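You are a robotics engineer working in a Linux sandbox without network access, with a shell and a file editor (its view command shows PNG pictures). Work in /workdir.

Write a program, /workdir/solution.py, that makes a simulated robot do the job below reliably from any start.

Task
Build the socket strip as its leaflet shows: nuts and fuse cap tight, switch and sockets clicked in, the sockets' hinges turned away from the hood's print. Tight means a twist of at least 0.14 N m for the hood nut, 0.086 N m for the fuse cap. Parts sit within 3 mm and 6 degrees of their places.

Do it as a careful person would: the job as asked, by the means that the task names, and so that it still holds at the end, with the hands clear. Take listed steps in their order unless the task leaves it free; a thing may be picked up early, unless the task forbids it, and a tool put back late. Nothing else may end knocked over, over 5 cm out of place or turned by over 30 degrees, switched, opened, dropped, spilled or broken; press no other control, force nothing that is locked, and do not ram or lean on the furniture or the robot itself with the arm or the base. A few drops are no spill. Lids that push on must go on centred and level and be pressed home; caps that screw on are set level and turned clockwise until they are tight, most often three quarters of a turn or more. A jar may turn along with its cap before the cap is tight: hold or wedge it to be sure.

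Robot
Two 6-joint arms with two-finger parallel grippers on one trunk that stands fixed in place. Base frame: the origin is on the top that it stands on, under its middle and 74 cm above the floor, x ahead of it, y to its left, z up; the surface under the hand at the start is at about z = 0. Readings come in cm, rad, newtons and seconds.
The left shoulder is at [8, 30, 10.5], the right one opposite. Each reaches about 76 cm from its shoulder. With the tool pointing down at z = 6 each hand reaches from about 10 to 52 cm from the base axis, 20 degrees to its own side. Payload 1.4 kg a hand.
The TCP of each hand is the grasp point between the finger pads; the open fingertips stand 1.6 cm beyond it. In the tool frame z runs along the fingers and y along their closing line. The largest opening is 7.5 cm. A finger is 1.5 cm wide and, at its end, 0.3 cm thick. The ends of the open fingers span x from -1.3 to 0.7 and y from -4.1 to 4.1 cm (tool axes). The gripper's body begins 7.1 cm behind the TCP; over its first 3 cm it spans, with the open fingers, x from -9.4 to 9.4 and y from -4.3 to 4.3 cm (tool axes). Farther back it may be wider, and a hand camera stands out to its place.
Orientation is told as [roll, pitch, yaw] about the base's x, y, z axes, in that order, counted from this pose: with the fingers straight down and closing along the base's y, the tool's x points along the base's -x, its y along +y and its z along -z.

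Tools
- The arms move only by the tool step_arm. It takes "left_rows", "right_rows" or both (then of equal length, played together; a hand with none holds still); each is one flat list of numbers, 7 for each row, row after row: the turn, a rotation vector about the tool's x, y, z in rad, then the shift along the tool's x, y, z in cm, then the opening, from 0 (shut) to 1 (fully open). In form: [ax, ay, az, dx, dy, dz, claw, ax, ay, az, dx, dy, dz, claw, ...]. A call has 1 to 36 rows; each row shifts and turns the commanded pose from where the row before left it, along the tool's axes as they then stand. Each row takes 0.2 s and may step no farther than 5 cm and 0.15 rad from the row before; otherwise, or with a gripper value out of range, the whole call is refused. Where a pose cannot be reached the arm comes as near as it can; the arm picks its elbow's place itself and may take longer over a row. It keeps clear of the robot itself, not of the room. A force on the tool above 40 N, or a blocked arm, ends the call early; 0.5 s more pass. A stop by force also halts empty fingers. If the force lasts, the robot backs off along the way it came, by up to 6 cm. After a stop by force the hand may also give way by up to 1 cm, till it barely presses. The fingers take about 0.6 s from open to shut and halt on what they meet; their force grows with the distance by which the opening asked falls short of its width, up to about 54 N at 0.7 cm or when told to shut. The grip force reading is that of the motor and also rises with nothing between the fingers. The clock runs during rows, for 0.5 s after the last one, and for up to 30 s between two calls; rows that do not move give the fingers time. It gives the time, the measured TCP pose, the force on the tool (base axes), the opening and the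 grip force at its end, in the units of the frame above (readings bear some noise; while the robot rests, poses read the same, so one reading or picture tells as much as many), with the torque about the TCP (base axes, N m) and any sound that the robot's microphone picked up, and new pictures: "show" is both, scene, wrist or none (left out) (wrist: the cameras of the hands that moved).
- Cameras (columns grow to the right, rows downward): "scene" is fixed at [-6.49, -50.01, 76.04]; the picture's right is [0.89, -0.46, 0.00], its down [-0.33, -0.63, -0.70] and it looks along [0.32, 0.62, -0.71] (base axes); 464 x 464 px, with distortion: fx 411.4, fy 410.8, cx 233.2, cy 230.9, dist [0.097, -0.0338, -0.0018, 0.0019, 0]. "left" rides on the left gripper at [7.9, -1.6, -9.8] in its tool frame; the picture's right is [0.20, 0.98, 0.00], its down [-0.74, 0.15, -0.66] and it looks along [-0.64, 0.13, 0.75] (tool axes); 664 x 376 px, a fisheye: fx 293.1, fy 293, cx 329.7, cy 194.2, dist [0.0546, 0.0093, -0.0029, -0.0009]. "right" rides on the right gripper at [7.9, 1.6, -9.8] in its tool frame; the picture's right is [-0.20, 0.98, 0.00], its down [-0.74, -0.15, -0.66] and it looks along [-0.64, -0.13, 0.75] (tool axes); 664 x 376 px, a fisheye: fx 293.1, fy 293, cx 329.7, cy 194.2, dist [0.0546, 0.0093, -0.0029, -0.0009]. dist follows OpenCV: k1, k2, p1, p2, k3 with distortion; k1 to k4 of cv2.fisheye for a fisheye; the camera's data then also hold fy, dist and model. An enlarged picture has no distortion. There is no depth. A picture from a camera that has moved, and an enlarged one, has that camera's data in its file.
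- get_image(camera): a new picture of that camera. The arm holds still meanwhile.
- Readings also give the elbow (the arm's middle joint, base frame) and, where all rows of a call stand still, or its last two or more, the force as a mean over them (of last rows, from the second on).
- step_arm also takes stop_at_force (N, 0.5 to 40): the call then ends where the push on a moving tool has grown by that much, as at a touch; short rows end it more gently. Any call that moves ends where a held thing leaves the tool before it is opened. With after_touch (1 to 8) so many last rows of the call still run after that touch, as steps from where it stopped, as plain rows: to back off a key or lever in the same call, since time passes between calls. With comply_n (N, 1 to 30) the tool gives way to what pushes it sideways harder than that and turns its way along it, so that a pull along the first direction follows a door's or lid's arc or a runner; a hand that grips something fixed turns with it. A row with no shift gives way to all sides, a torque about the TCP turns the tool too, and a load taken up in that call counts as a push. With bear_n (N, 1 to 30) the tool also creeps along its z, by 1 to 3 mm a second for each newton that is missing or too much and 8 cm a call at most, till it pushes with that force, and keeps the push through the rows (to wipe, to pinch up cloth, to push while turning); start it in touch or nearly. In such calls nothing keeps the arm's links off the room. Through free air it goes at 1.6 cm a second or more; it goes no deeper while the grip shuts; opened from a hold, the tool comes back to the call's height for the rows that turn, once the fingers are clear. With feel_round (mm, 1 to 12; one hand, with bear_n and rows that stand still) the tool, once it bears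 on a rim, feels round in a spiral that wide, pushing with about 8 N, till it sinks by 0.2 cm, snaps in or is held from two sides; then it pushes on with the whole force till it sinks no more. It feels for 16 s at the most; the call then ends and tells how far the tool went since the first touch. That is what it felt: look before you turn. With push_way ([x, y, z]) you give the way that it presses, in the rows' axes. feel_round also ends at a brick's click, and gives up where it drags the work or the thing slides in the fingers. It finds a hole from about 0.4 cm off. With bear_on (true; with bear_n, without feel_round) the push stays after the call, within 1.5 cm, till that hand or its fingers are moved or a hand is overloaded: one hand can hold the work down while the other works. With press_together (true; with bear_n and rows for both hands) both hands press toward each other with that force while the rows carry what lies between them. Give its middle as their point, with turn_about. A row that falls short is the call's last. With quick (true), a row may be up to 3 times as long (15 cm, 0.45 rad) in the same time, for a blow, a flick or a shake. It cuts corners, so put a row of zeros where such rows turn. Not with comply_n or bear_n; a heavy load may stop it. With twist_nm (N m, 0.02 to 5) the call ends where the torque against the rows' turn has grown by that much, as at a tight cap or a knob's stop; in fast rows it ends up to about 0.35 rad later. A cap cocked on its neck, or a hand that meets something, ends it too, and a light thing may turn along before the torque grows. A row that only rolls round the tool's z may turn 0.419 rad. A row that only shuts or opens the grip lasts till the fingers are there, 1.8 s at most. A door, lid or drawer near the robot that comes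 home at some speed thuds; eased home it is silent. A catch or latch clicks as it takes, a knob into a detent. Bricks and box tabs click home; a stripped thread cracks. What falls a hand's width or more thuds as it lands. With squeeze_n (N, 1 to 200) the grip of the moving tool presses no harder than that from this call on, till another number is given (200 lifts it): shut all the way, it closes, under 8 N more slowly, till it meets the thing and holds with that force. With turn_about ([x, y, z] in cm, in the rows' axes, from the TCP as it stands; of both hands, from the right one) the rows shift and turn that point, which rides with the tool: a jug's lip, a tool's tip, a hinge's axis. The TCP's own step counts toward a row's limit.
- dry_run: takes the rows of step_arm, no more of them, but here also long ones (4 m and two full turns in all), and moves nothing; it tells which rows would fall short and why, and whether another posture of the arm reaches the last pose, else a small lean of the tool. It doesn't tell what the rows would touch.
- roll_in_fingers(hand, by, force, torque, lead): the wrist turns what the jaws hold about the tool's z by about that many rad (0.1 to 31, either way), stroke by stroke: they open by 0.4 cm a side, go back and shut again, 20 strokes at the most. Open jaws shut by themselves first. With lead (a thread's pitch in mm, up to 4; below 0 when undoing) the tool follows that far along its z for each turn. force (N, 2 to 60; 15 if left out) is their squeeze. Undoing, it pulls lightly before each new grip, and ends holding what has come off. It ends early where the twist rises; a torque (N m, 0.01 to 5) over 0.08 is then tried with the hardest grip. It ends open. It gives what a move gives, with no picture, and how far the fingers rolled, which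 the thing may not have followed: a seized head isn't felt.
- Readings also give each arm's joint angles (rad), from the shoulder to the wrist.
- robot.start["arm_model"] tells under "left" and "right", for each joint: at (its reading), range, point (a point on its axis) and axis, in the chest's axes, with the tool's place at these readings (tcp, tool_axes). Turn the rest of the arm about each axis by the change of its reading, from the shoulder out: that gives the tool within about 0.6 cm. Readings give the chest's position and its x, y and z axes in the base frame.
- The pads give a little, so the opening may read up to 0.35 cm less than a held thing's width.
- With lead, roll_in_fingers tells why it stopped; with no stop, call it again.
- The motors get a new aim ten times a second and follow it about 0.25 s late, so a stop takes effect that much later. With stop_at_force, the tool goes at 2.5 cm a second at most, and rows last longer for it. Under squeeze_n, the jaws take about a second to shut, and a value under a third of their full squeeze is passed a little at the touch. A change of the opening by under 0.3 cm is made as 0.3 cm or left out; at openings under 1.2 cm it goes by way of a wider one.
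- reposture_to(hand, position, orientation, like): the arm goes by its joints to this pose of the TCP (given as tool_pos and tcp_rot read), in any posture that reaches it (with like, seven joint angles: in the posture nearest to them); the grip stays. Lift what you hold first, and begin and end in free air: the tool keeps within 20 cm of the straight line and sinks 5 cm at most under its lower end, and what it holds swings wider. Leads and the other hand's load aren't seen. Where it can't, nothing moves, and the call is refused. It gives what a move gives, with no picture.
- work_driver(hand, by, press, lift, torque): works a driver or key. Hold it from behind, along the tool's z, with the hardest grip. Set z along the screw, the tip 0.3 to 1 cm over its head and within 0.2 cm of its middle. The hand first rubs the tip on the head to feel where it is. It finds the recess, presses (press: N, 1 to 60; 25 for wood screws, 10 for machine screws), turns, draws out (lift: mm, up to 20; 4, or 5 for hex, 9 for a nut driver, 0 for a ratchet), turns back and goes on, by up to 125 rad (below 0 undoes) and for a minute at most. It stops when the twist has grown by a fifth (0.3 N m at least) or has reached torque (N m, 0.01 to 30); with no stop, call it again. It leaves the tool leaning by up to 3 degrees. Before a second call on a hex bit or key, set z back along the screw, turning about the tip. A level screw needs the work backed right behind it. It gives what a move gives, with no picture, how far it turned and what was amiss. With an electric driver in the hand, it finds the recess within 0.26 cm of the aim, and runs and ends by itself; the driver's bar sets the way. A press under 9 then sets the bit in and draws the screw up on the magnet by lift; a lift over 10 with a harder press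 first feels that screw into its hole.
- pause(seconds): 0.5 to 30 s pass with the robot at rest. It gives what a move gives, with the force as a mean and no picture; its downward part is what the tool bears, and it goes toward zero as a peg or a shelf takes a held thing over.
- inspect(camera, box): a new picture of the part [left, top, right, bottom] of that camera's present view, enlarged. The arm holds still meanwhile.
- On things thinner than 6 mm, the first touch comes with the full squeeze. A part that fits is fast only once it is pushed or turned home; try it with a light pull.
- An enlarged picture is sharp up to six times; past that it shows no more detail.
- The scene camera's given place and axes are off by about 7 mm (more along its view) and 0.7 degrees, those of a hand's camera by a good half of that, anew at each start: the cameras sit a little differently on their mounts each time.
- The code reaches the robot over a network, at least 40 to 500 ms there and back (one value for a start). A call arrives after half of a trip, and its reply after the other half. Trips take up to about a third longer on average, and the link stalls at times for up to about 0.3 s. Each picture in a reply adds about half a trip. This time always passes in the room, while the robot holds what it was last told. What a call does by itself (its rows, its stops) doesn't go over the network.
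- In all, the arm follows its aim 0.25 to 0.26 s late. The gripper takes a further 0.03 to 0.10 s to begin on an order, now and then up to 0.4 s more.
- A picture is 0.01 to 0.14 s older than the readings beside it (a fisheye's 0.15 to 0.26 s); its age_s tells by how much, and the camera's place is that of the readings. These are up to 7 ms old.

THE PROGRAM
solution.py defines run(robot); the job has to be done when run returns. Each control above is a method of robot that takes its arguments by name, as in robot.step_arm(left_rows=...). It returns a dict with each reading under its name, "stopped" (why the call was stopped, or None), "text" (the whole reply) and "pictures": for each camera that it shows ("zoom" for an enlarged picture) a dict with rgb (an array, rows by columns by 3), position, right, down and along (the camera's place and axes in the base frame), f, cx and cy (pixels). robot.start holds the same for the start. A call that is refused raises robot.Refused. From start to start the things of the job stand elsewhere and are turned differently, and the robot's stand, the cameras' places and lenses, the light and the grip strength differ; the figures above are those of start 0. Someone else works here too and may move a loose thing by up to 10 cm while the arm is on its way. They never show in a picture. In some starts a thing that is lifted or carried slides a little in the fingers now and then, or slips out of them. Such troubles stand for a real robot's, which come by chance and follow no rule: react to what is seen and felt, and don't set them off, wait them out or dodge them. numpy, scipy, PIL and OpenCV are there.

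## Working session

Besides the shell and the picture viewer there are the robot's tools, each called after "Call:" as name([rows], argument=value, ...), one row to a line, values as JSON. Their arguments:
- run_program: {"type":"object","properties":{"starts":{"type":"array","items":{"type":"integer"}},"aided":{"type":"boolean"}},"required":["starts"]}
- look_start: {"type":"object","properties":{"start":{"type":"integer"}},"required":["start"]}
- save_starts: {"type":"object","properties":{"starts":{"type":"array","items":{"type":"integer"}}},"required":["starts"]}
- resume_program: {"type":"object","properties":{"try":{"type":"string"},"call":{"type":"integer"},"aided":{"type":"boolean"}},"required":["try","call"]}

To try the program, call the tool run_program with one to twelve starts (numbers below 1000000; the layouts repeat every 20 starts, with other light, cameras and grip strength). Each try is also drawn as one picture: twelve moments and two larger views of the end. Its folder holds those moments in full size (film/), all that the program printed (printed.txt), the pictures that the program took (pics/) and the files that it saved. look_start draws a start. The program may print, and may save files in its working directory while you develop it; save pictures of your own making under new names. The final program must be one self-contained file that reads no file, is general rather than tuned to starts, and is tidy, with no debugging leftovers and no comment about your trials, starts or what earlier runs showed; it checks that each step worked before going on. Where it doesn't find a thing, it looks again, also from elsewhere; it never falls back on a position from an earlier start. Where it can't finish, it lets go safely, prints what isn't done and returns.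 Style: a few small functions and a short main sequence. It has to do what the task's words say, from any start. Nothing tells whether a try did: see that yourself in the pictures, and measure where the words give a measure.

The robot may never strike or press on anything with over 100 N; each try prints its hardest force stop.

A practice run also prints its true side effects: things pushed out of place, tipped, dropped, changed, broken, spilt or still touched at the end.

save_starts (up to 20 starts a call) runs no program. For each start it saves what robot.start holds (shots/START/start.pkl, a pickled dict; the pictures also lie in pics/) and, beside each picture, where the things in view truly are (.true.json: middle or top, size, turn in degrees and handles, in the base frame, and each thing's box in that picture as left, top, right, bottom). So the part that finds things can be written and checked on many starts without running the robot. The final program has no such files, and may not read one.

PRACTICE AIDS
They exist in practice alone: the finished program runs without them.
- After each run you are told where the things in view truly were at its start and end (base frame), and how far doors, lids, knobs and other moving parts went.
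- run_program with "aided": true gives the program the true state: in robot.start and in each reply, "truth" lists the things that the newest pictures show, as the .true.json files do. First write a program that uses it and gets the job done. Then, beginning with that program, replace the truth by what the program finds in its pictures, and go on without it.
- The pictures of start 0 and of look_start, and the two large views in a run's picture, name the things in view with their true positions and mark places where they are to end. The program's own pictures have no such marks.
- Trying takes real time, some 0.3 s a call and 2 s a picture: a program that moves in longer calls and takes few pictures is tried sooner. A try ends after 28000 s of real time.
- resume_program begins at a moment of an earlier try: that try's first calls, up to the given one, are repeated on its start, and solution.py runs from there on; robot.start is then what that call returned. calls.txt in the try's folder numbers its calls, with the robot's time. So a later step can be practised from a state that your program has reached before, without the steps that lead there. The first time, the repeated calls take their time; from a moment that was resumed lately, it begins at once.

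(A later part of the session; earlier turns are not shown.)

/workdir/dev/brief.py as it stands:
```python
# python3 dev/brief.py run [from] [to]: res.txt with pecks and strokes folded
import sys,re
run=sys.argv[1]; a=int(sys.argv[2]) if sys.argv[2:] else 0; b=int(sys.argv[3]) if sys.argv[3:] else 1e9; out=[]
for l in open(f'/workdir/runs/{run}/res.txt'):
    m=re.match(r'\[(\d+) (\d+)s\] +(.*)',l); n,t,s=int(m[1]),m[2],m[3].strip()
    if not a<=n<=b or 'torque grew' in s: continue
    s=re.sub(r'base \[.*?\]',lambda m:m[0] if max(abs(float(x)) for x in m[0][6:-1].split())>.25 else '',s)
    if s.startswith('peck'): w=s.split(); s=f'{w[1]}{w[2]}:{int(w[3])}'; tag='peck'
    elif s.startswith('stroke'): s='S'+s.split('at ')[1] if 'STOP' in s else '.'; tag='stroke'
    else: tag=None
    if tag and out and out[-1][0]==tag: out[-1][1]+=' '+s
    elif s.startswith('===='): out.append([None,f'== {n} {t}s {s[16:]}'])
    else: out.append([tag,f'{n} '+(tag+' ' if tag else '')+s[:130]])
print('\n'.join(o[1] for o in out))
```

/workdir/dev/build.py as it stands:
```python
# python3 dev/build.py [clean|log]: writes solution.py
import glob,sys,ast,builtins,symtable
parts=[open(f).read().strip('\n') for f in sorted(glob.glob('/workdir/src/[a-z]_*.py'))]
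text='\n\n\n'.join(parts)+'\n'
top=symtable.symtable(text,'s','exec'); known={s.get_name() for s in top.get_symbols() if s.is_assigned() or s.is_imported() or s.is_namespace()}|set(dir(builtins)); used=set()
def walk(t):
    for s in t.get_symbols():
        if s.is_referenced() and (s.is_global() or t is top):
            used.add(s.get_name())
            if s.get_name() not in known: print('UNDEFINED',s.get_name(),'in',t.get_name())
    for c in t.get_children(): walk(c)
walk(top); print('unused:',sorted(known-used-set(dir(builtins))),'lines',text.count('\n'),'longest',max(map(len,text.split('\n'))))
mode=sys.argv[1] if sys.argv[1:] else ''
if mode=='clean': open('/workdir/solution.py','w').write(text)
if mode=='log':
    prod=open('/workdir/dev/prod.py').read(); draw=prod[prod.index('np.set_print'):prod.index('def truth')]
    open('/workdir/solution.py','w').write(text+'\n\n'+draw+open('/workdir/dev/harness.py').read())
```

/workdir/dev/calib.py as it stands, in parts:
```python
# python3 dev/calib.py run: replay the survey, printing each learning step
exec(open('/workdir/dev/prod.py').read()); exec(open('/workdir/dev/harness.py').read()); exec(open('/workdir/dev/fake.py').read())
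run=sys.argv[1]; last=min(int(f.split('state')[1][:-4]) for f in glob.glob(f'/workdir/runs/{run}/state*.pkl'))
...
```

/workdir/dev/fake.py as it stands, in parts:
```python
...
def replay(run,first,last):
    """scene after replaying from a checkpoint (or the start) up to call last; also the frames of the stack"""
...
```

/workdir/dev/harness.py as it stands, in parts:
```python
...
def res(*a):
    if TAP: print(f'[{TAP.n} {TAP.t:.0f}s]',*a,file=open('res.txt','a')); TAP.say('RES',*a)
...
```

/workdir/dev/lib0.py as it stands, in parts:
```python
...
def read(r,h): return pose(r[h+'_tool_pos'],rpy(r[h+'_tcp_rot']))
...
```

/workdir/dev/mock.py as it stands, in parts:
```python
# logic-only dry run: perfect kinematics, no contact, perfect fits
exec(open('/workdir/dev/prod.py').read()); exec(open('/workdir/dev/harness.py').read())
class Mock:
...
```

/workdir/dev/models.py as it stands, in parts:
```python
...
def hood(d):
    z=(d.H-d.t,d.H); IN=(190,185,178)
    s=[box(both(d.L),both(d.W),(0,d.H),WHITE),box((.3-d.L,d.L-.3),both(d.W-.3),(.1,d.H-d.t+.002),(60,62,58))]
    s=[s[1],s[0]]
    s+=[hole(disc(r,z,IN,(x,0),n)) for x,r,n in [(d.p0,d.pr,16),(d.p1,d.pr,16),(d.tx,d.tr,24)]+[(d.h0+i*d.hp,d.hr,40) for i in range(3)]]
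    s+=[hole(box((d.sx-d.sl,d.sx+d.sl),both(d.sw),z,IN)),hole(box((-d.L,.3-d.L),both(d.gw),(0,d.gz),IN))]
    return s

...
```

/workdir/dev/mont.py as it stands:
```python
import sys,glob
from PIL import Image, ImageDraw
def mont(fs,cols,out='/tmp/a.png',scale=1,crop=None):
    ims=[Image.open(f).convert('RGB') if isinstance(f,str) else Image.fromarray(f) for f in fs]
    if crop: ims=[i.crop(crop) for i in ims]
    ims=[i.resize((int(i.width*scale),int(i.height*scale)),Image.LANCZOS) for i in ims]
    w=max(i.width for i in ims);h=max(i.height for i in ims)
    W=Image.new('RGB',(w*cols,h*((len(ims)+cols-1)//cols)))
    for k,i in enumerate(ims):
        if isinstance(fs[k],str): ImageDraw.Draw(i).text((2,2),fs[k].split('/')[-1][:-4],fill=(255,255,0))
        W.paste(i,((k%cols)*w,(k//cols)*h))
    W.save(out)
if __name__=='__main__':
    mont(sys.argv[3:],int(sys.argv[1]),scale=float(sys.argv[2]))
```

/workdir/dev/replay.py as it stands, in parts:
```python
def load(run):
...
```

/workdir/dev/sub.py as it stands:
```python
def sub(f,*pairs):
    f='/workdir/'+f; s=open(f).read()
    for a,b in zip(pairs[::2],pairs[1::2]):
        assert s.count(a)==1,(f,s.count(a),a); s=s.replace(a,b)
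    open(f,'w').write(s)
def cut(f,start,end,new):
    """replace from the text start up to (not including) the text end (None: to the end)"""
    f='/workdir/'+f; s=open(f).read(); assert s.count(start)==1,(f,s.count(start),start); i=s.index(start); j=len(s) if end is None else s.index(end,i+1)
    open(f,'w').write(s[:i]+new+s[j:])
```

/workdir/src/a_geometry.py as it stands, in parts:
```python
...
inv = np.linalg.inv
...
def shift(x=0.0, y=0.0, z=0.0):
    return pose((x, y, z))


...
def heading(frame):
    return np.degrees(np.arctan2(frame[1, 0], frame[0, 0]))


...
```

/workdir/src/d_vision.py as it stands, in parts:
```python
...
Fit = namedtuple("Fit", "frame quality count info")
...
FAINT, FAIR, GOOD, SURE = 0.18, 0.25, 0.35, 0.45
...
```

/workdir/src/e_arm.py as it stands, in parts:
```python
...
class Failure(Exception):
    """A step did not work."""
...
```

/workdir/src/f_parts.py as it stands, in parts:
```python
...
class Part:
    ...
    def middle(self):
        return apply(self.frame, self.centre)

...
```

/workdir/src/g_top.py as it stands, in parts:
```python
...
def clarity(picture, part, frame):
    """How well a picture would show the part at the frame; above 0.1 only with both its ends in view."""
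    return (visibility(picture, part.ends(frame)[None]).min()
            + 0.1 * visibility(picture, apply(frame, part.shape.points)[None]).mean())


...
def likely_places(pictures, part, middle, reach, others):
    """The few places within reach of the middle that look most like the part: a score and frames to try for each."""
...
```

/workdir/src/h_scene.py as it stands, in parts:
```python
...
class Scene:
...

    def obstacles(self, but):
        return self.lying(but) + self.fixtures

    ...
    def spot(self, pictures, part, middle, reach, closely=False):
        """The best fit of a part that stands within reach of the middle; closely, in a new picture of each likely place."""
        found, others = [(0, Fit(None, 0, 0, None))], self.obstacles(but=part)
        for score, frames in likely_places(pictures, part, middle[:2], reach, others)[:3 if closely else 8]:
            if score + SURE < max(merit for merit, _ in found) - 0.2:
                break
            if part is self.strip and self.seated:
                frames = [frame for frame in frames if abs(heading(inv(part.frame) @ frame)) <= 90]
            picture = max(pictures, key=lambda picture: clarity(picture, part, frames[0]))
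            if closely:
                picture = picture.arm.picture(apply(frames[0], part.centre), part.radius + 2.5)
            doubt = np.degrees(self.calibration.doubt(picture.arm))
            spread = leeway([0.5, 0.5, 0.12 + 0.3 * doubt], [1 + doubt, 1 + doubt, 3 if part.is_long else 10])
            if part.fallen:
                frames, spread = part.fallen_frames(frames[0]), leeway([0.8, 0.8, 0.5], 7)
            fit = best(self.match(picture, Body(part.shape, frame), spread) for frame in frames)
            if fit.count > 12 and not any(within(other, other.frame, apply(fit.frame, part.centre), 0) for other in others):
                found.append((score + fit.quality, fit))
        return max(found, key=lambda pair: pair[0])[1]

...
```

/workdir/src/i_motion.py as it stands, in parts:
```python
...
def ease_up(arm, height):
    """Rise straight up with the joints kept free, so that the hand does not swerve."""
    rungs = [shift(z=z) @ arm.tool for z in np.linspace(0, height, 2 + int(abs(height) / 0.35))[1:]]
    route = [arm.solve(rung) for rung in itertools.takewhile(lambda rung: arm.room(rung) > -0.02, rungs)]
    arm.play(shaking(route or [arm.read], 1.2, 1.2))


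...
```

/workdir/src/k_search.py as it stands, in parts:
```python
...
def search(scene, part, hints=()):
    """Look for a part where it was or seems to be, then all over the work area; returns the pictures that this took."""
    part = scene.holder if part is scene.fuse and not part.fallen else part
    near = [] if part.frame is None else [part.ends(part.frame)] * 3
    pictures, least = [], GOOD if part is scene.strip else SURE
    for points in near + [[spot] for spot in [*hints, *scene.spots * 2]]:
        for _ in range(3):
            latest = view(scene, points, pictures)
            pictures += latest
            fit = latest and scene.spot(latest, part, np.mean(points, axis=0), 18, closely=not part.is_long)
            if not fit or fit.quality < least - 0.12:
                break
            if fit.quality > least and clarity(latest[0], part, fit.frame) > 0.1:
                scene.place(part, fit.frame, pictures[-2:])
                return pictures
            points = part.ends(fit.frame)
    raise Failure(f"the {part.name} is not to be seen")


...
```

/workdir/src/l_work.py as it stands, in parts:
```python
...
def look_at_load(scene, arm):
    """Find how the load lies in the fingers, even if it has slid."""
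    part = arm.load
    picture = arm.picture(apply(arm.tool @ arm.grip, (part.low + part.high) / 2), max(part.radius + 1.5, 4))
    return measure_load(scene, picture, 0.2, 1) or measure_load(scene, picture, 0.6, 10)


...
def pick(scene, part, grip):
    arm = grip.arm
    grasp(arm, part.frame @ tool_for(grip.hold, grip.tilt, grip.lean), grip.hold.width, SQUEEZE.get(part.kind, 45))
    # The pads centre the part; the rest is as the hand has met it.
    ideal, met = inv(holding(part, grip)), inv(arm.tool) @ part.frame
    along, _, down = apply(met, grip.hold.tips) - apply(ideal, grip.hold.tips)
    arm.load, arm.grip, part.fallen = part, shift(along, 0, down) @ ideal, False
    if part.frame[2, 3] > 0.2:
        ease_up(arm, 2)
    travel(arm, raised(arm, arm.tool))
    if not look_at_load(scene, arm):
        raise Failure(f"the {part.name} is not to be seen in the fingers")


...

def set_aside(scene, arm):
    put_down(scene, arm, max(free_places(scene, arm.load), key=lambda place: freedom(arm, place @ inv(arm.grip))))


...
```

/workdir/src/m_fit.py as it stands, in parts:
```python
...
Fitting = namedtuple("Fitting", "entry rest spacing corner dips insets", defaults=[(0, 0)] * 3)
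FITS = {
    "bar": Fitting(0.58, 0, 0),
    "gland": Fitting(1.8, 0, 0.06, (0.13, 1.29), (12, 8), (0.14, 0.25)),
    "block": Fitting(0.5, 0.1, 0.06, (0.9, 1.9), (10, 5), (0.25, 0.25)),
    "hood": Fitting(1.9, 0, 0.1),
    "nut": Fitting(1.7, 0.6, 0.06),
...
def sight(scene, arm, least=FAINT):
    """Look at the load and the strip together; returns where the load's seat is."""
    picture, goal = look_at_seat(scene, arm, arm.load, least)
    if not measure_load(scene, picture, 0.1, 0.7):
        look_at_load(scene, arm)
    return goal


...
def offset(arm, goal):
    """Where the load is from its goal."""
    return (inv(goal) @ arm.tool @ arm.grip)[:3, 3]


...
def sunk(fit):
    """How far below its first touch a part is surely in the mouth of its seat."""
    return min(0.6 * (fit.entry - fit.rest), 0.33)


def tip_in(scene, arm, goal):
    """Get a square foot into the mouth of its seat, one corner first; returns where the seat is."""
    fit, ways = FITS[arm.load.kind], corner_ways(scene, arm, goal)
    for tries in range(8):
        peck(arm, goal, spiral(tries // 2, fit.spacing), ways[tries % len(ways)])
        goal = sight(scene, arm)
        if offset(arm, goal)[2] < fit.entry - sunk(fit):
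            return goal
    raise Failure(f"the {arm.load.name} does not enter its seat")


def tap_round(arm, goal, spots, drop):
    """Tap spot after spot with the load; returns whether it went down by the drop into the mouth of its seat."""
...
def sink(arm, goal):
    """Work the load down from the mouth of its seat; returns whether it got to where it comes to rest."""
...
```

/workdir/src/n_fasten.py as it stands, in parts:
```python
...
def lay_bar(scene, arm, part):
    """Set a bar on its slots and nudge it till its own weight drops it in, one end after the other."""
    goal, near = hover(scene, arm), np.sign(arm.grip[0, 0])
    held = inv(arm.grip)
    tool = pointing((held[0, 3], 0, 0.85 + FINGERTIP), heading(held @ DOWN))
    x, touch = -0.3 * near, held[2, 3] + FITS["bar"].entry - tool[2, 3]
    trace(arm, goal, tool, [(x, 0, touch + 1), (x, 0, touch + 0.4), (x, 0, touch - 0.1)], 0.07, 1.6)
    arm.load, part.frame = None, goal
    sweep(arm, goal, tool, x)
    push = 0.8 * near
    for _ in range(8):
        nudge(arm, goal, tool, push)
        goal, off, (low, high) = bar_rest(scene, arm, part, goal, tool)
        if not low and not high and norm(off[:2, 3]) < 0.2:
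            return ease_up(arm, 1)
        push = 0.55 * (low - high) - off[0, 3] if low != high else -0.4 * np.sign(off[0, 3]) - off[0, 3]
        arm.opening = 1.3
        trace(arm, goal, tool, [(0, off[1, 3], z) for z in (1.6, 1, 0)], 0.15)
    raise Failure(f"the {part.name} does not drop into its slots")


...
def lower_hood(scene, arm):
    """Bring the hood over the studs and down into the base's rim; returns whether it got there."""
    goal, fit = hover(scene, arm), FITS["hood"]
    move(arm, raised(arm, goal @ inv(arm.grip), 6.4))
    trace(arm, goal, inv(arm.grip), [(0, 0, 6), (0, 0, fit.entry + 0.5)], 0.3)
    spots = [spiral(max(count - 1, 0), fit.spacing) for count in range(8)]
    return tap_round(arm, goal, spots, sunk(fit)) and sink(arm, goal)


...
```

```bash
cd /workdir && python3 dev/brief.py 048_start322 | sed -n '/== .* fuse/,/== .* switch/p' | cut -c1-330; python3 dev/brief.py 048_start339 | sed -n '/== .* hood/,/== .* nut/p' | cut -c1-330
```

```text
== 401 981s fuse
406 pick fuse (50.8 35.3 0.4|92) left cost 2.9 yaw 270 tilt 10 lean 0 to (33.2 23.8 5.0|87)
413 FAILURE the fuse is not to be seen in the fingers
413 SEARCH strip
419 place strip (32.4 14.9 0.0|-91)
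422 sight (+5 +5 +361|-0.3 -0.0 +0.4)  w 0.5
423 peck -1-7:269
424 sight (-4 +0 +270|-0.6 +0.4 -0.1)  w 0.5
424 touch (-3 -5 +263|-0.6 +0.4 -0.1)
425 peck -0-7:262 -0-6:262 +4-0:210 +4+7:147 +7+5:98
431 sight (+5 +10 +104|+0.0 +0.1 -0.1)  w 0.5
435 seating (+1 +4 +8|-0.3 +0.3 +0.0) 
== 435 1051s cap
439 pick cap (24.9 -17.2 0.0|-1) right cost 0.5 yaw 0 tilt 0 lean 0 to (21.0 -9.2 0.0|30)
445 grip off (+19 -2 -14|+0.0 -1.5 +0.0) w 1.84
455 pick cap (21.2 -9.2 0.0|31) left cost 1.9 yaw 0 tilt 0 lean 0 to (32.5 24.2 5.0|-121)
460 grip off (-5 +2 +21|+0.5 -1.0 -0.1) w 1.84
462 sight (+11 -2 +152|-0.7 -0.0 +0.5)  w 1.84
463 peck +17+4:34
464 sight (+6 +2 +36|+0.6 -0.5 -0.1)  w 1.84
464 touch (-20 -3 +76|+0.6 -0.5 -0.1)
465 peck -2-9:76 +2-1:75 +7-2:75 +5-6:74 +4-3:75 +3+2:75
471 sight (+6 +3 +34|+0.2 -1.1 +0.1)  w 1.84
471 touch (-20 -2 +76|+0.2 -1.1 +0.1)
472 peck +17-4:74 +2+9:73 +3+1:75 +4+4:76 +3-4:75 +2+1:75
478 sight (+6 +2 +35|+0.6 -0.6 -0.7)  w 1.84
478 touch (-20 -3 +76|+0.6 -0.6 -0.7)
479 peck -0-8:77 +6-5:76 +7+4:77 +3+2:76 +14+4:78 -6+5:76
485 sight (+5 +2 +36|+0.3 -0.6 -0.3)  w 1.84
485 touch (-19 -3 +76|+0.3 -0.6 -0.3)
486 peck +11-6:79 +6+0:77 -5+2:76 +3-4:76 -13+16:77 -4+10:75
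492 sight (+6 +3 +34|+0.5 -0.9 +0.2)  w 1.84
492 touch (-19 -2 +76|+0.5 -0.9 +0.2)
493 peck +6+1:76 -4+5:76 -0+9:75 -5+21:74 -5+6:77 +13-4:76
499 sight (+4 +3 +35|+0.4 -0.7 -0.1) base [-0.1 -0.3] w 1.84
499 touch (-20 -2 +76|+0.4 -0.7 -0.1)
500 peck -0+7:75 +4-4:77 +3-1:78 +0-4:77 +10+5:73 +1+7:78
505 FAILURE the cap does not enter its seat
507 SEARCH strip
510 place strip (32.1 13.6 0.0|-89)
512 sight (+24 +17 +174|+0.1 +0.1 -0.9)  w 1.84
513 peck +20+9:59
514 sight (+20 +9 +58|-0.3 -0.3 +0.0)  w 1.84
514 touch (+10 +7 +76|-0.3 -0.3 +0.0)
515 peck -2+2:51
516 sight (+5 +2 +34|+0.2 -0.2 +0.1)  w 1.84
520 seating (+4 +0 +33|-0.2 -0.2 +0.1) 
526 stroke . . . .
545 seating (+5 +3 +0|+0.2 -1.5 +0.0) 
551 stroke . S6
560 seating (-4 -3 -12|-1.4 +0.4 +0.0) base [ 0.5 -0. ]
568 stroke S2
== 569 1403s switch
== 313 602s hood
317 pick hood (38.4 6.0 0.0|-90) left cost 0.8 yaw 0 tilt 0 lean 0 to (26.8 5.9 2.2|-90)
324 grip off (-8 -0 +24|+0.8 -0.2 +0.3) w 5.97
326 sight (+224 -793 +585|-0.2 +1.2 -0.2) base [-0.1  2.2] w 5.97
329 peck +11-11:163 +4-1:107 +11-5:75 +8+1:72 +15+3:48 +24+1:46 +18+8:45 +30-7:46 +22+9:48 +19-1:43 +32-6:45 +20+10:47 +25-12:44 +42+5:43 +21+15:43
345 sight (-44 -795 +522|-0.8 +1.6 -0.2)  w 5.97
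348 peck +19+12:177 +17+10:178 +7+0:159 -2-16:161 -10+2:157 -17-3:152 -13-7:144 -8-2:143 -3-6:143 -6+1:144 -11+2:142 +5-15:144 -12+6:143 -7-11:142 -1-6:142 -32+6:139
365 sight (+23 -776 +578|-0.6 -0.8 -0.5) base [-0.1  0.3] w 5.97
368 peck +3-9:104 +9-7:39 +8-0:-11
375 rim h+0 roll -0.4
375 hood down True
376 rim h+3 roll -0.4
376 hood down True
== 376 767s nut
```

```bash
cd /workdir && export OMP_NUM_THREADS=1 && grep -h "  bar (" runs/04[0478]_start*/res.txt | python3 -c "
import sys,re,collections
ys=[]
for l in sys.stdin:
    m=re.search(r'bar \((\d), (\d)\) \(([+-]\d+) ([+-]\d+) ([+-]\d+)\|(\S+) (\S+) (\S+)\)',l)
    if m: ys.append((abs(int(m[4])),m[1]+m[2],m[8]))
    else: print(l[:100])
print(len(ys)); print(sorted(ys)[-22:])" | tail -5; grep -h -A1 "==== CHECKPOINT cap" runs/04[0478]_start*/res.txt >/dev/null; for r in runs/04[478]_start*; do python3 dev/brief.py $(basename $r) | sed -n '/== .* cap/,/== .* switch/p' | grep -E "peck|touch| sight" | head -6 | sed -E 's/^[0-9]+ //; s/\|[^)]*\)//; s/ +w [0-9.]+//' | tr '\n' ' ' | cut -c1-170; echo; done
```

```text
158
[(13, '00', '-0.0'), (13, '00', '-0.0'), (13, '00', '-0.0'), (13, '01', '+0.6'), (14, '00', '-0.1'), (14, '01', '-0.0'), (15, '00', '-0.0'), (15, '00', '-0.1'), (15, '00', '-0.1'), (15, '00', '-0.1'), (15, '00', '-0.1'), (16, '00', '-0.0'), (16, '00', '-0.1'), (18, '00', '-0.0'), (18, '11', '+1.8'), (38, '00', '+3.4'), (38, '00', '+3.5'), (39, '00', '+3.5'), (40, '00', '+3.4'), (45, '10', '+3.7'), (46, '10', '+3.6'), (49, '00', '+3.5')]
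sight (-4 -7 +152 peck +12-2:56 sight (+13 -0 +62 touch (+6 -6 +76 peck +4-3:53 sight (+8 +5 +36 

sight (-40 +8 +125 peck +11-4:56 sight (+13 -1 +59 touch (+2 -4 +76 peck -3-5:76 +1-10:76 +8-4:77 +1+5:72 -5+13:77 +12+0:74 sight (+23 +3 +59 

sight (+18 -27 +145 peck +19+9:57 sight (+12 +11 +62 touch (+3 +14 +76 peck -6+1:54 sight (+5 -2 +37 

sight (-10 +5 +178 peck +23-10:58 sight (+28 -5 +59 touch (+20 -12 +76 peck +8-18:78 +8+1:53 sight (+7 +3 +35 

sight (-9 -10 +161 peck +29+3:54 sight (+30 +2 +59 touch (+37 -7 +76 peck -0+3:53 sight (-5 +9 +34 


sight (+28 -2 +169 peck +9+2:57 sight (+13 +5 +60 touch (+16 +15 +76 peck -11+7:75 +16+1:74 -17-3:75 -3-3:73 -19-3:72 +4+4:69 sight (-8 -18 +58 

sight (+21 -10 +169 peck +17+15:57 sight (+14 +13 +59 touch (+22 +21 +76 peck +4+10:74 -6+6:73 -11+1:73 -3+3:72 -5+1:72 +6-10:74 sight (-14 -16 +55 

sight (-21 +6 +153 peck +20-2:54 sight (+13 -9 +61 touch (+15 +1 +76 peck +13-8:76 -9+3:76 -5-1:78 -4+9:74 -9+8:76 +5-9:53 sight (-5 -8 +33 

sight (-12 -8 +165 peck +28+8:55 sight (+31 +2 +58 touch (+24 +10 +76 peck +2+2:75 +11-4:77 +6-1:75 +7+3:76 -1-3:54 sight (+2 -5 +34 


sight (-28 +7 +183 peck +16+7:50 sight (+20 +10 +54 touch (+29 +20 +76 peck -4-3:55 sight (-4 -8 +30 

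sight (-21 +15 +160 peck +7+5:60 sight (+12 +2 +60 touch (+14 -8 +76 peck -8-11:77 -3+8:49 sight (-2 +7 +35 

sight (-11 +11 +151 peck +11-3:48 sight (+12 -0 +56 touch (+3 +9 +76 peck -10-12:79 +8+2:72 +3-1:74 -2+11:72 -0-10:77 +8+0:75 sight (+13 -9 +55 

sight (+17 +10 +179 peck +20+3:56 sight (+10 -5 +58 touch (+1 -13 +76 peck -2+11:73 +1-11:73 -6+11:74 -4+11:75 +8+2:70 +2-8:71 sight (+17 +1 +56 




sight (-0 -9 +173 peck +21-3:47 sight (+22 -3 +57 touch (+25 -15 +76 peck -1-2:79 -12+7:80 -9-1:80 +5-2:76 +1-2:57 sight (-1 +9 +29 

sight (+21 +15 +176 peck +20+6:58 sight (+19 -1 +59 touch (+16 +9 +76 peck -11+10:75 +0+4:51 sight (+0 -4 +31 

sight (-3 +32 +141 peck +33-2:62 sight (+32 +8 +60 touch (+24 +1 +76 peck +3-1:47 sight (+7 +3 +35 

sight (-1 +17 +146 peck +14-2:54 sight (+19 -0 +57 touch (+9 +9 +76 peck +1-0:56 sight (+8 -6 +32 

sight (-18 +17 +144 peck +13+7:48 sight (+14 +14 +54 touch (+26 +25 +76 peck -1-2:50 sight (-6 -6 +32 

sight (+27 +10 +166 peck +23+9:50 sight (+12 +3 +57 touch (+21 +11 +76 peck -2+13:77 -3-3:51 sight (-8 -3 +33 

sight (+22 -5 +156 peck +23+2:58 sight (+14 -2 +60 touch (+6 -10 +76 peck -3+8:76 -4+3:73 -2+2:72 +9+3:73 -3+4:73 +6-3:75 sight (+12 +2 +60 

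sight (-13 -20 +157 peck +26-0:55 sight (+23 +0 +56 touch (+18 -11 +76 peck -2-4:74 +9+5:74 +6-6:73 +5+5:73 -10-0:73 +7-1:73 sight (+15 +15 +57 

sight (+11 -2 +152 peck +17+4:34 sight (+6 +2 +36 touch (-20 -3 +76 peck -2-9:76 +2-1:75 +7-2:75 +5-6:74 +4-3:75 +3+2:75 sight (+6 +3 +34 

sight (+15 -25 +127 peck +25+8:60 sight (+17 +8 +66 touch (+11 +10 +76 peck +3+3:51 sight (+3 -1 +40 

sight (+15 +7 +163 peck +10+3:58 sight (+10 -2 +60 touch (+8 +8 +76 peck -17+4:77 +0+1:52 sight (+1 -6 +34 

sight (-6 +27 +166 peck +5+4:52 sight (+10 +1 +57 touch (+3 +9 +76 peck -9-5:75 +3-6:52 sight (+3 -5 +34 

sight (+20 -31 +175 peck +24-4:57 sight (+22 -3 +59 touch (+24 -13 +76 peck -3-3:71 +2+1:71 -3-2:70 +1-3:70 -10-1:70 +7-4:71 sight (+2 +14 +61 



sight (+11 -15 +145 peck +15+0:57 sight (+5 -8 +59 touch (-2 -15 +76 peck -9+12:73 -1-1:47 sight (+6 +5 +35 


sight (+1 +6 +160 peck +21+5:60 sight (+19 +7 +61 touch (+26 +13 +76 peck -5-12:77 +3+2:75 -6-7:77 -11-3:76 -7+4:75 +10+7:73 sight (+10 -4 +61 
```

```bash
cd /workdir && export OMP_NUM_THREADS=1 && python3 - <<'E'
exec(open('/workdir/dev/sub.py').read())
sub('src/h_scene.py','''        found, others = [(0, Fit(None, 0, 0, None))], self.obstacles(but=part)
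        for score, frames in likely_places(pictures, part, middle[:2], reach, others)[:3 if closely else 8]:
            if score + SURE < max(merit for merit, _ in found) - 0.2:
                break
            if part is self.strip and self.seated:
                frames = [frame for frame in frames if abs(heading(inv(part.frame) @ frame)) <= 90]
''','''        found, others = [(0, Fit(None, 0, 0, None))], [other for other in self.obstacles(but=part) if other.frame[2, 3] < 0.2]
        places = likely_places(pictures, part, middle[:2], reach, others)[:3 if closely else 8]
        if self.is_known(part):
            places = [(score, [frame for frame in frames if abs(heading(inv(part.frame) @ frame)) <= 90])
                      for score, frames in [(places[0][0] if places else 0, [part.frame]), *places]]
        for score, frames in places:
            if score + SURE < max(merit for merit, _ in found) - 0.2:
                break
''','''    def obstacles(self, but):''','''    def is_known(self, part):
        """Whether this is the strip and the work on it has begun."""
        return part is self.strip and self.workplace is not None

    def obstacles(self, but):''')
sub('src/k_search.py','''            if fit.quality > least and clarity(latest[0], part, fit.frame) > 0.1:
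''','''            if fit.quality > least and clarity(latest[0], part, fit.frame) > 0.1 or fit.quality > SURE and scene.is_known(part):
''')
sub('src/l_work.py','''    if not look_at_load(scene, arm):
        raise Failure(f"the {part.name} is not to be seen in the fingers")''','''    if not look_at_load(scene, arm) and (part is not scene.fuse or arm.width < 0.3):  # the glass fuse may hardly show
        raise Failure(f"the {part.name} is not to be seen in the fingers")''',
'''def set_aside(scene, arm):
''','''def set_aside(scene, arm):
    look_at_load(scene, arm)
''')
sub('src/m_fit.py','"hood": Fitting(1.9, 0, 0.1)','"hood": Fitting(1.9, -0.06, 0.1)',
'''    goal = sight(scene, arm)
    ray, error = (arm.tool @ arm.mount - arm.tool @ arm.grip)[:3, 3], offset(arm, goal)[2] - FITS[arm.load.kind].entry
    return shift(*ray / ray[2] * error * (abs(error) < 0.45)) @ goal
''','''    goal, fit = sight(scene, arm), FITS[arm.load.kind]
    ray, error = (arm.tool @ arm.mount - arm.tool @ arm.grip)[:3, 3], offset(arm, goal)[2] - fit.entry
    on_rim = abs(error) < min(fit.entry - fit.rest + 0.09, 0.45)
    return shift(*ray / ray[2] * error * on_rim) @ goal
''')
sub('src/n_fasten.py','''    return tap_round(arm, goal, spots, sunk(fit)) and sink(arm, goal)
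''','''    return tap_round(arm, goal, spots, sunk(fit)) and (sink(arm, goal) or offset(arm, goal)[2] < 0.22)
''','''            return ease_up(arm, 1)
        push = 0.55''','''            return ease_up(arm, 1)
        if abs(off[1, 3]) > 0.3:
            raise Failure(f"the {part.name} has gone down beside its slots")
        push = 0.55''')
E
python3 - <<'E'
import glob,re
# final peck heights of the hood before it is let go, and how many pecks were spent at the bottom
for f in sorted(glob.glob('/workdir/runs/04[0478]_start*/res.txt')):
    t=open(f).read(); m=re.search(r'CHECKPOINT hood(.*?)(CHECKPOINT nut|$)',t,re.S)
    if m:
        s=m[1].split('rim h')[0]; z=[int(x) for x in re.findall(r'peck \S+ \S+ (\S+)',s)]
        print(f.split('/')[3][-3:],z[-4:],re.findall(r'rim h(\S+)',m[1])[:2],end=' | ')
E
```

```text
202 [55, 52, 54, 1] [] | 203 [130, 56, 38, 6] [] | 206 [41, 45, 47, 7] [] | 209 [42, 43, 45, -10] [] | 210 [22, 22, 23, -4] [] | 211 [138, 60, 55, 0] [] | 213 [37, 38, 24, 12] [] | 214 [55, 50, 53, 6] [] | 216 [56, 58, 59, 13] [] | 217 [62, 40, 32, 8] [] | 218 [38, 31, 31, 1] [] | 240 [23, 23, 23, -4] ['+3', '+8'] | 241 [45, 44, 48, -1] ['+3', '+0'] | 244 [34, 33, 34, 9] ['+3', '+5'] | 245 [48, 45, 48, -5] ['+3', '+0'] | 247 [196, 124, 46, 2] ['+0', '+5'] | 248 [] [] | 249 [118, 62, 51, 11] ['+0', '+3'] | 251 [59, 58, 57, 1] ['-2', '+0'] | 252 [59, 49, 54, -1] ['-2', '+0'] | 253 [61, 37, 33, 12] ['+3', '+3'] | 255 [138, 60, -1] ['+5', '+5'] | 259 [46, 48, 43, -1] ['+0', '+0'] | 302 [123, 57, -4] ['-2', '-2'] | 303 [52, 53, 52, 6] ['+5', '+5'] | 306 [55, 56, 54, 6] ['+0', '+3'] | 313 [31, 30, 34, 6] ['+0', '+3'] | 314 [58, 32, 31, 2] ['+3', '+8'] | 315 [53, 57, 55, 4] ['+5', '+8'] | 316 [122, 50, 5] ['+3', '+5'] | 317 [61, 52, 39, 5] ['+0', '+0'] | 318 [25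, 25, 26, 2] ['+3', '+5'] | 320 [112, 57, 2] ['+3', '+5'] | 321 [107, 55, 32, 11] ['+3', '+0'] | 322 [114, 56, 57, 10] ['+3', '+0'] | 324 [58, 57, 58, 5] ['+5', '+5'] | 325 [184, 122, 53, -7] ['-2', '+3'] | 327 [41, 42, 44, -4] ['+3', '+5'] | 328 [93, 51, 21, 4] ['-2', '+0'] | 329 [52, 51, 23, 19] ['+18', '+55'] | 331 [145, 65, 54, 7] ['+5', '+5'] | 332 [45, 48, 28, 18] ['+55'] | 339 [139, 104, 39, -11] ['+0', '+3'] | 
```

```bash
cd /workdir && export OMP_NUM_THREADS=1 && cat > /tmp/t2.py <<'E'
exec(open('/workdir/dev/prod.py').read()); exec(open('/workdir/dev/harness.py').read()); exec(open('/workdir/dev/fake.py').read())
FITS['hood']=Fitting(1.9,0,0.1)
run,first,last=sys.argv[1],int(sys.argv[2]),int(sys.argv[3])
try: replay(run,first,last)
except AssertionError as e: print('diverged',e)
print(''.join(open('res.txt').readlines()[-4:]))
E
(python3 /tmp/t2.py 048_start329 192 260 > /tmp/o1.txt 2>&1 &  python3 /tmp/t2.py 048_start332 182 255 > /tmp/o2.txt 2>&1; wait); cat /tmp/o1.txt /tmp/o2.txt | cut -c1-200; python3 dev/mock.py 3 2>&1 | tail -5
```

```text
hood: the hood rides on the base's rim
diverged (231, 'dry_run', 'step_arm')
[227 426s]    grip off (+3 -2 +0|-0.2 -0.8 -0.0) w 5.98
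[227 426s] FAILURE the hood rides on the base's rim
[227 426s] SEARCH base
[230 431s] place base (32.8 31.5 0.0|-95)

hood: the hood rides on the base's rim
diverged (224, 'dry_run', 'step_arm')
[220 461s]    grip off (+9 +1 +21|-0.2 +0.8 +0.3) w 5.96
[220 461s] FAILURE the hood rides on the base's rim
[220 461s] SEARCH base
[223 466s] place base (30.2 29.1 0.0|107)

1223.3999999999994 {'step': 456, 'inspect': 91, 'dry': 29}
```

```bash
cd /workdir && python3 dev/brief.py 048_start324 | sed -n '/== .* block/,/== .* hood/p' | cut -c1-200; python3 dev/brief.py 048_start320 | grep -B8 -A14 "missed their" | cut -c1-200; grep -h FAILURE runs/04[478]_start*/res.txt | sed -E 's/^\[[^]]*\] //' | sort | uniq -c | sort -rn
```

```text
== 151 325s block
154 pick block (52.5 25.7 0.0|116) left cost 5.8 yaw 270 tilt 20 lean 0 to (37.0 8.0 0.0|60)
157 FAILURE the left hand does not get to its grip
159 SEARCH base
165 place base (31.8 21.7 0.0|-103)
169 pick block (52.6 25.7 0.0|116) left cost 12.3 yaw 270 tilt 30 lean 8 to (37.0 5.7 0.0|30)
176 grip off (+2 +0 +16|+1.5 +5.4 -3.5) w 1.71
184 pick block (37.1 5.9 0.0|29) left cost 1.1 yaw 180 tilt 0 lean 0 to (33.2 27.7 0.8|77)
189 grip off (-13 -3 -24|-0.4 +0.8 -0.1) w 3.7
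191 sight (-44 -1 +141|+0.2 +1.0 -0.0)  w 3.7
193 peck -11+6:-12
194 sight (-9 -2 -13|+0.1 -0.8 -0.4)  w 3.7
198 seating (-4 -1 -6|+0.0 +0.3 -0.3) 
== 198 419s hood
621 grip off (+1 -1 +21|+0.1 -0.2 +0.0) w 4.32
623 sight (-8 -27 +283|-0.4 +0.6 -0.7)  w 4.32
624 peck -7-3:32
625 sight (-2 +1 +33|+0.1 -0.1 -0.3)  w 4.32
629 seating (-2 -0 +12|-0.3 +0.1 -0.4) 
633 press 37 snaps 3
== 634 1496s socket
637 pick socket (21.3 -16.4 0.0|88) left cost 4.0 yaw 90 tilt 0 lean 0 to (32.5 -1.7 3.1|-80)
643 FAILURE the left fingers missed their grip
645 SEARCH strip
648 place strip (31.0 8.0 0.0|-80)
652 pick socket (21.4 -16.5 0.0|88) left cost 4.1 yaw 90 tilt 0 lean 0 to (32.8 -1.7 3.1|-80)
658 grip off (-3 -16 +21|+0.2 +0.6 +0.1) w 4.32
660 sight (+19 -27 +314|+0.2 +0.7 -0.2)  w 4.32
661 peck +0-5:139
662 sight (-7 +8 +143|+0.1 -0.6 +0.0)  w 4.32
662 touch (-8 +14 +133|+0.1 -0.6 +0.0)
663 peck -0-3:49 -0-3:6
665 sight (+2 +1 +16|+0.2 -0.4 +0.2)  w 4.32
669 seating (-1 +0 +13|-0.1 +0.3 +0.3) 
673 press 37 snaps 4
676 END cpu 131
     15 FAILURE the base is not to be seen
     10 FAILURE the strip is not where it was
     10 FAILURE the arm was stopped on its way
      5 FAILURE the nut cannot be brought to hand
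      5 FAILURE no hand can take the socket
      3 FAILURE the left hand does not get to its grip
      3 FAILURE the left fingers missed their grip
      3 FAILURE the hood could not be fitted
      3 FAILURE the gland does not enter its seat
      3 FAILURE the fuse is not to be seen in the fingers
      2 FAILURE the right fingers missed their grip
      2 FAILURE the hood rides on the base's rim
      2 FAILURE the gland has not gone home
      2 FAILURE the gland could not be fitted
      1 FAILURE the socket could not be fitted
      1 FAILURE the right hand does not get to its grip
      1 FAILURE the nut could not be fitted
      1 FAILURE the hood cannot be brought to hand
      1 FAILURE the green bar does not drop into its slots
      1 FAILURE the green bar could not be fitted
      1 FAILURE the gland is not to be seen in the fingers
      1 FAILURE the gland is not to be seen
      1 FAILURE the gland cannot be brought to hand
      1 FAILURE the cap does not enter its seat
      1 FAILURE the block could not be fitted
```

```bash
cd /workdir && python3 dev/build.py log && cp solution.py dev/old/solution049.py && cp -r src dev/old/src049
```

```text
unused: ['_', 'run'] lines 2100 longest 130
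```

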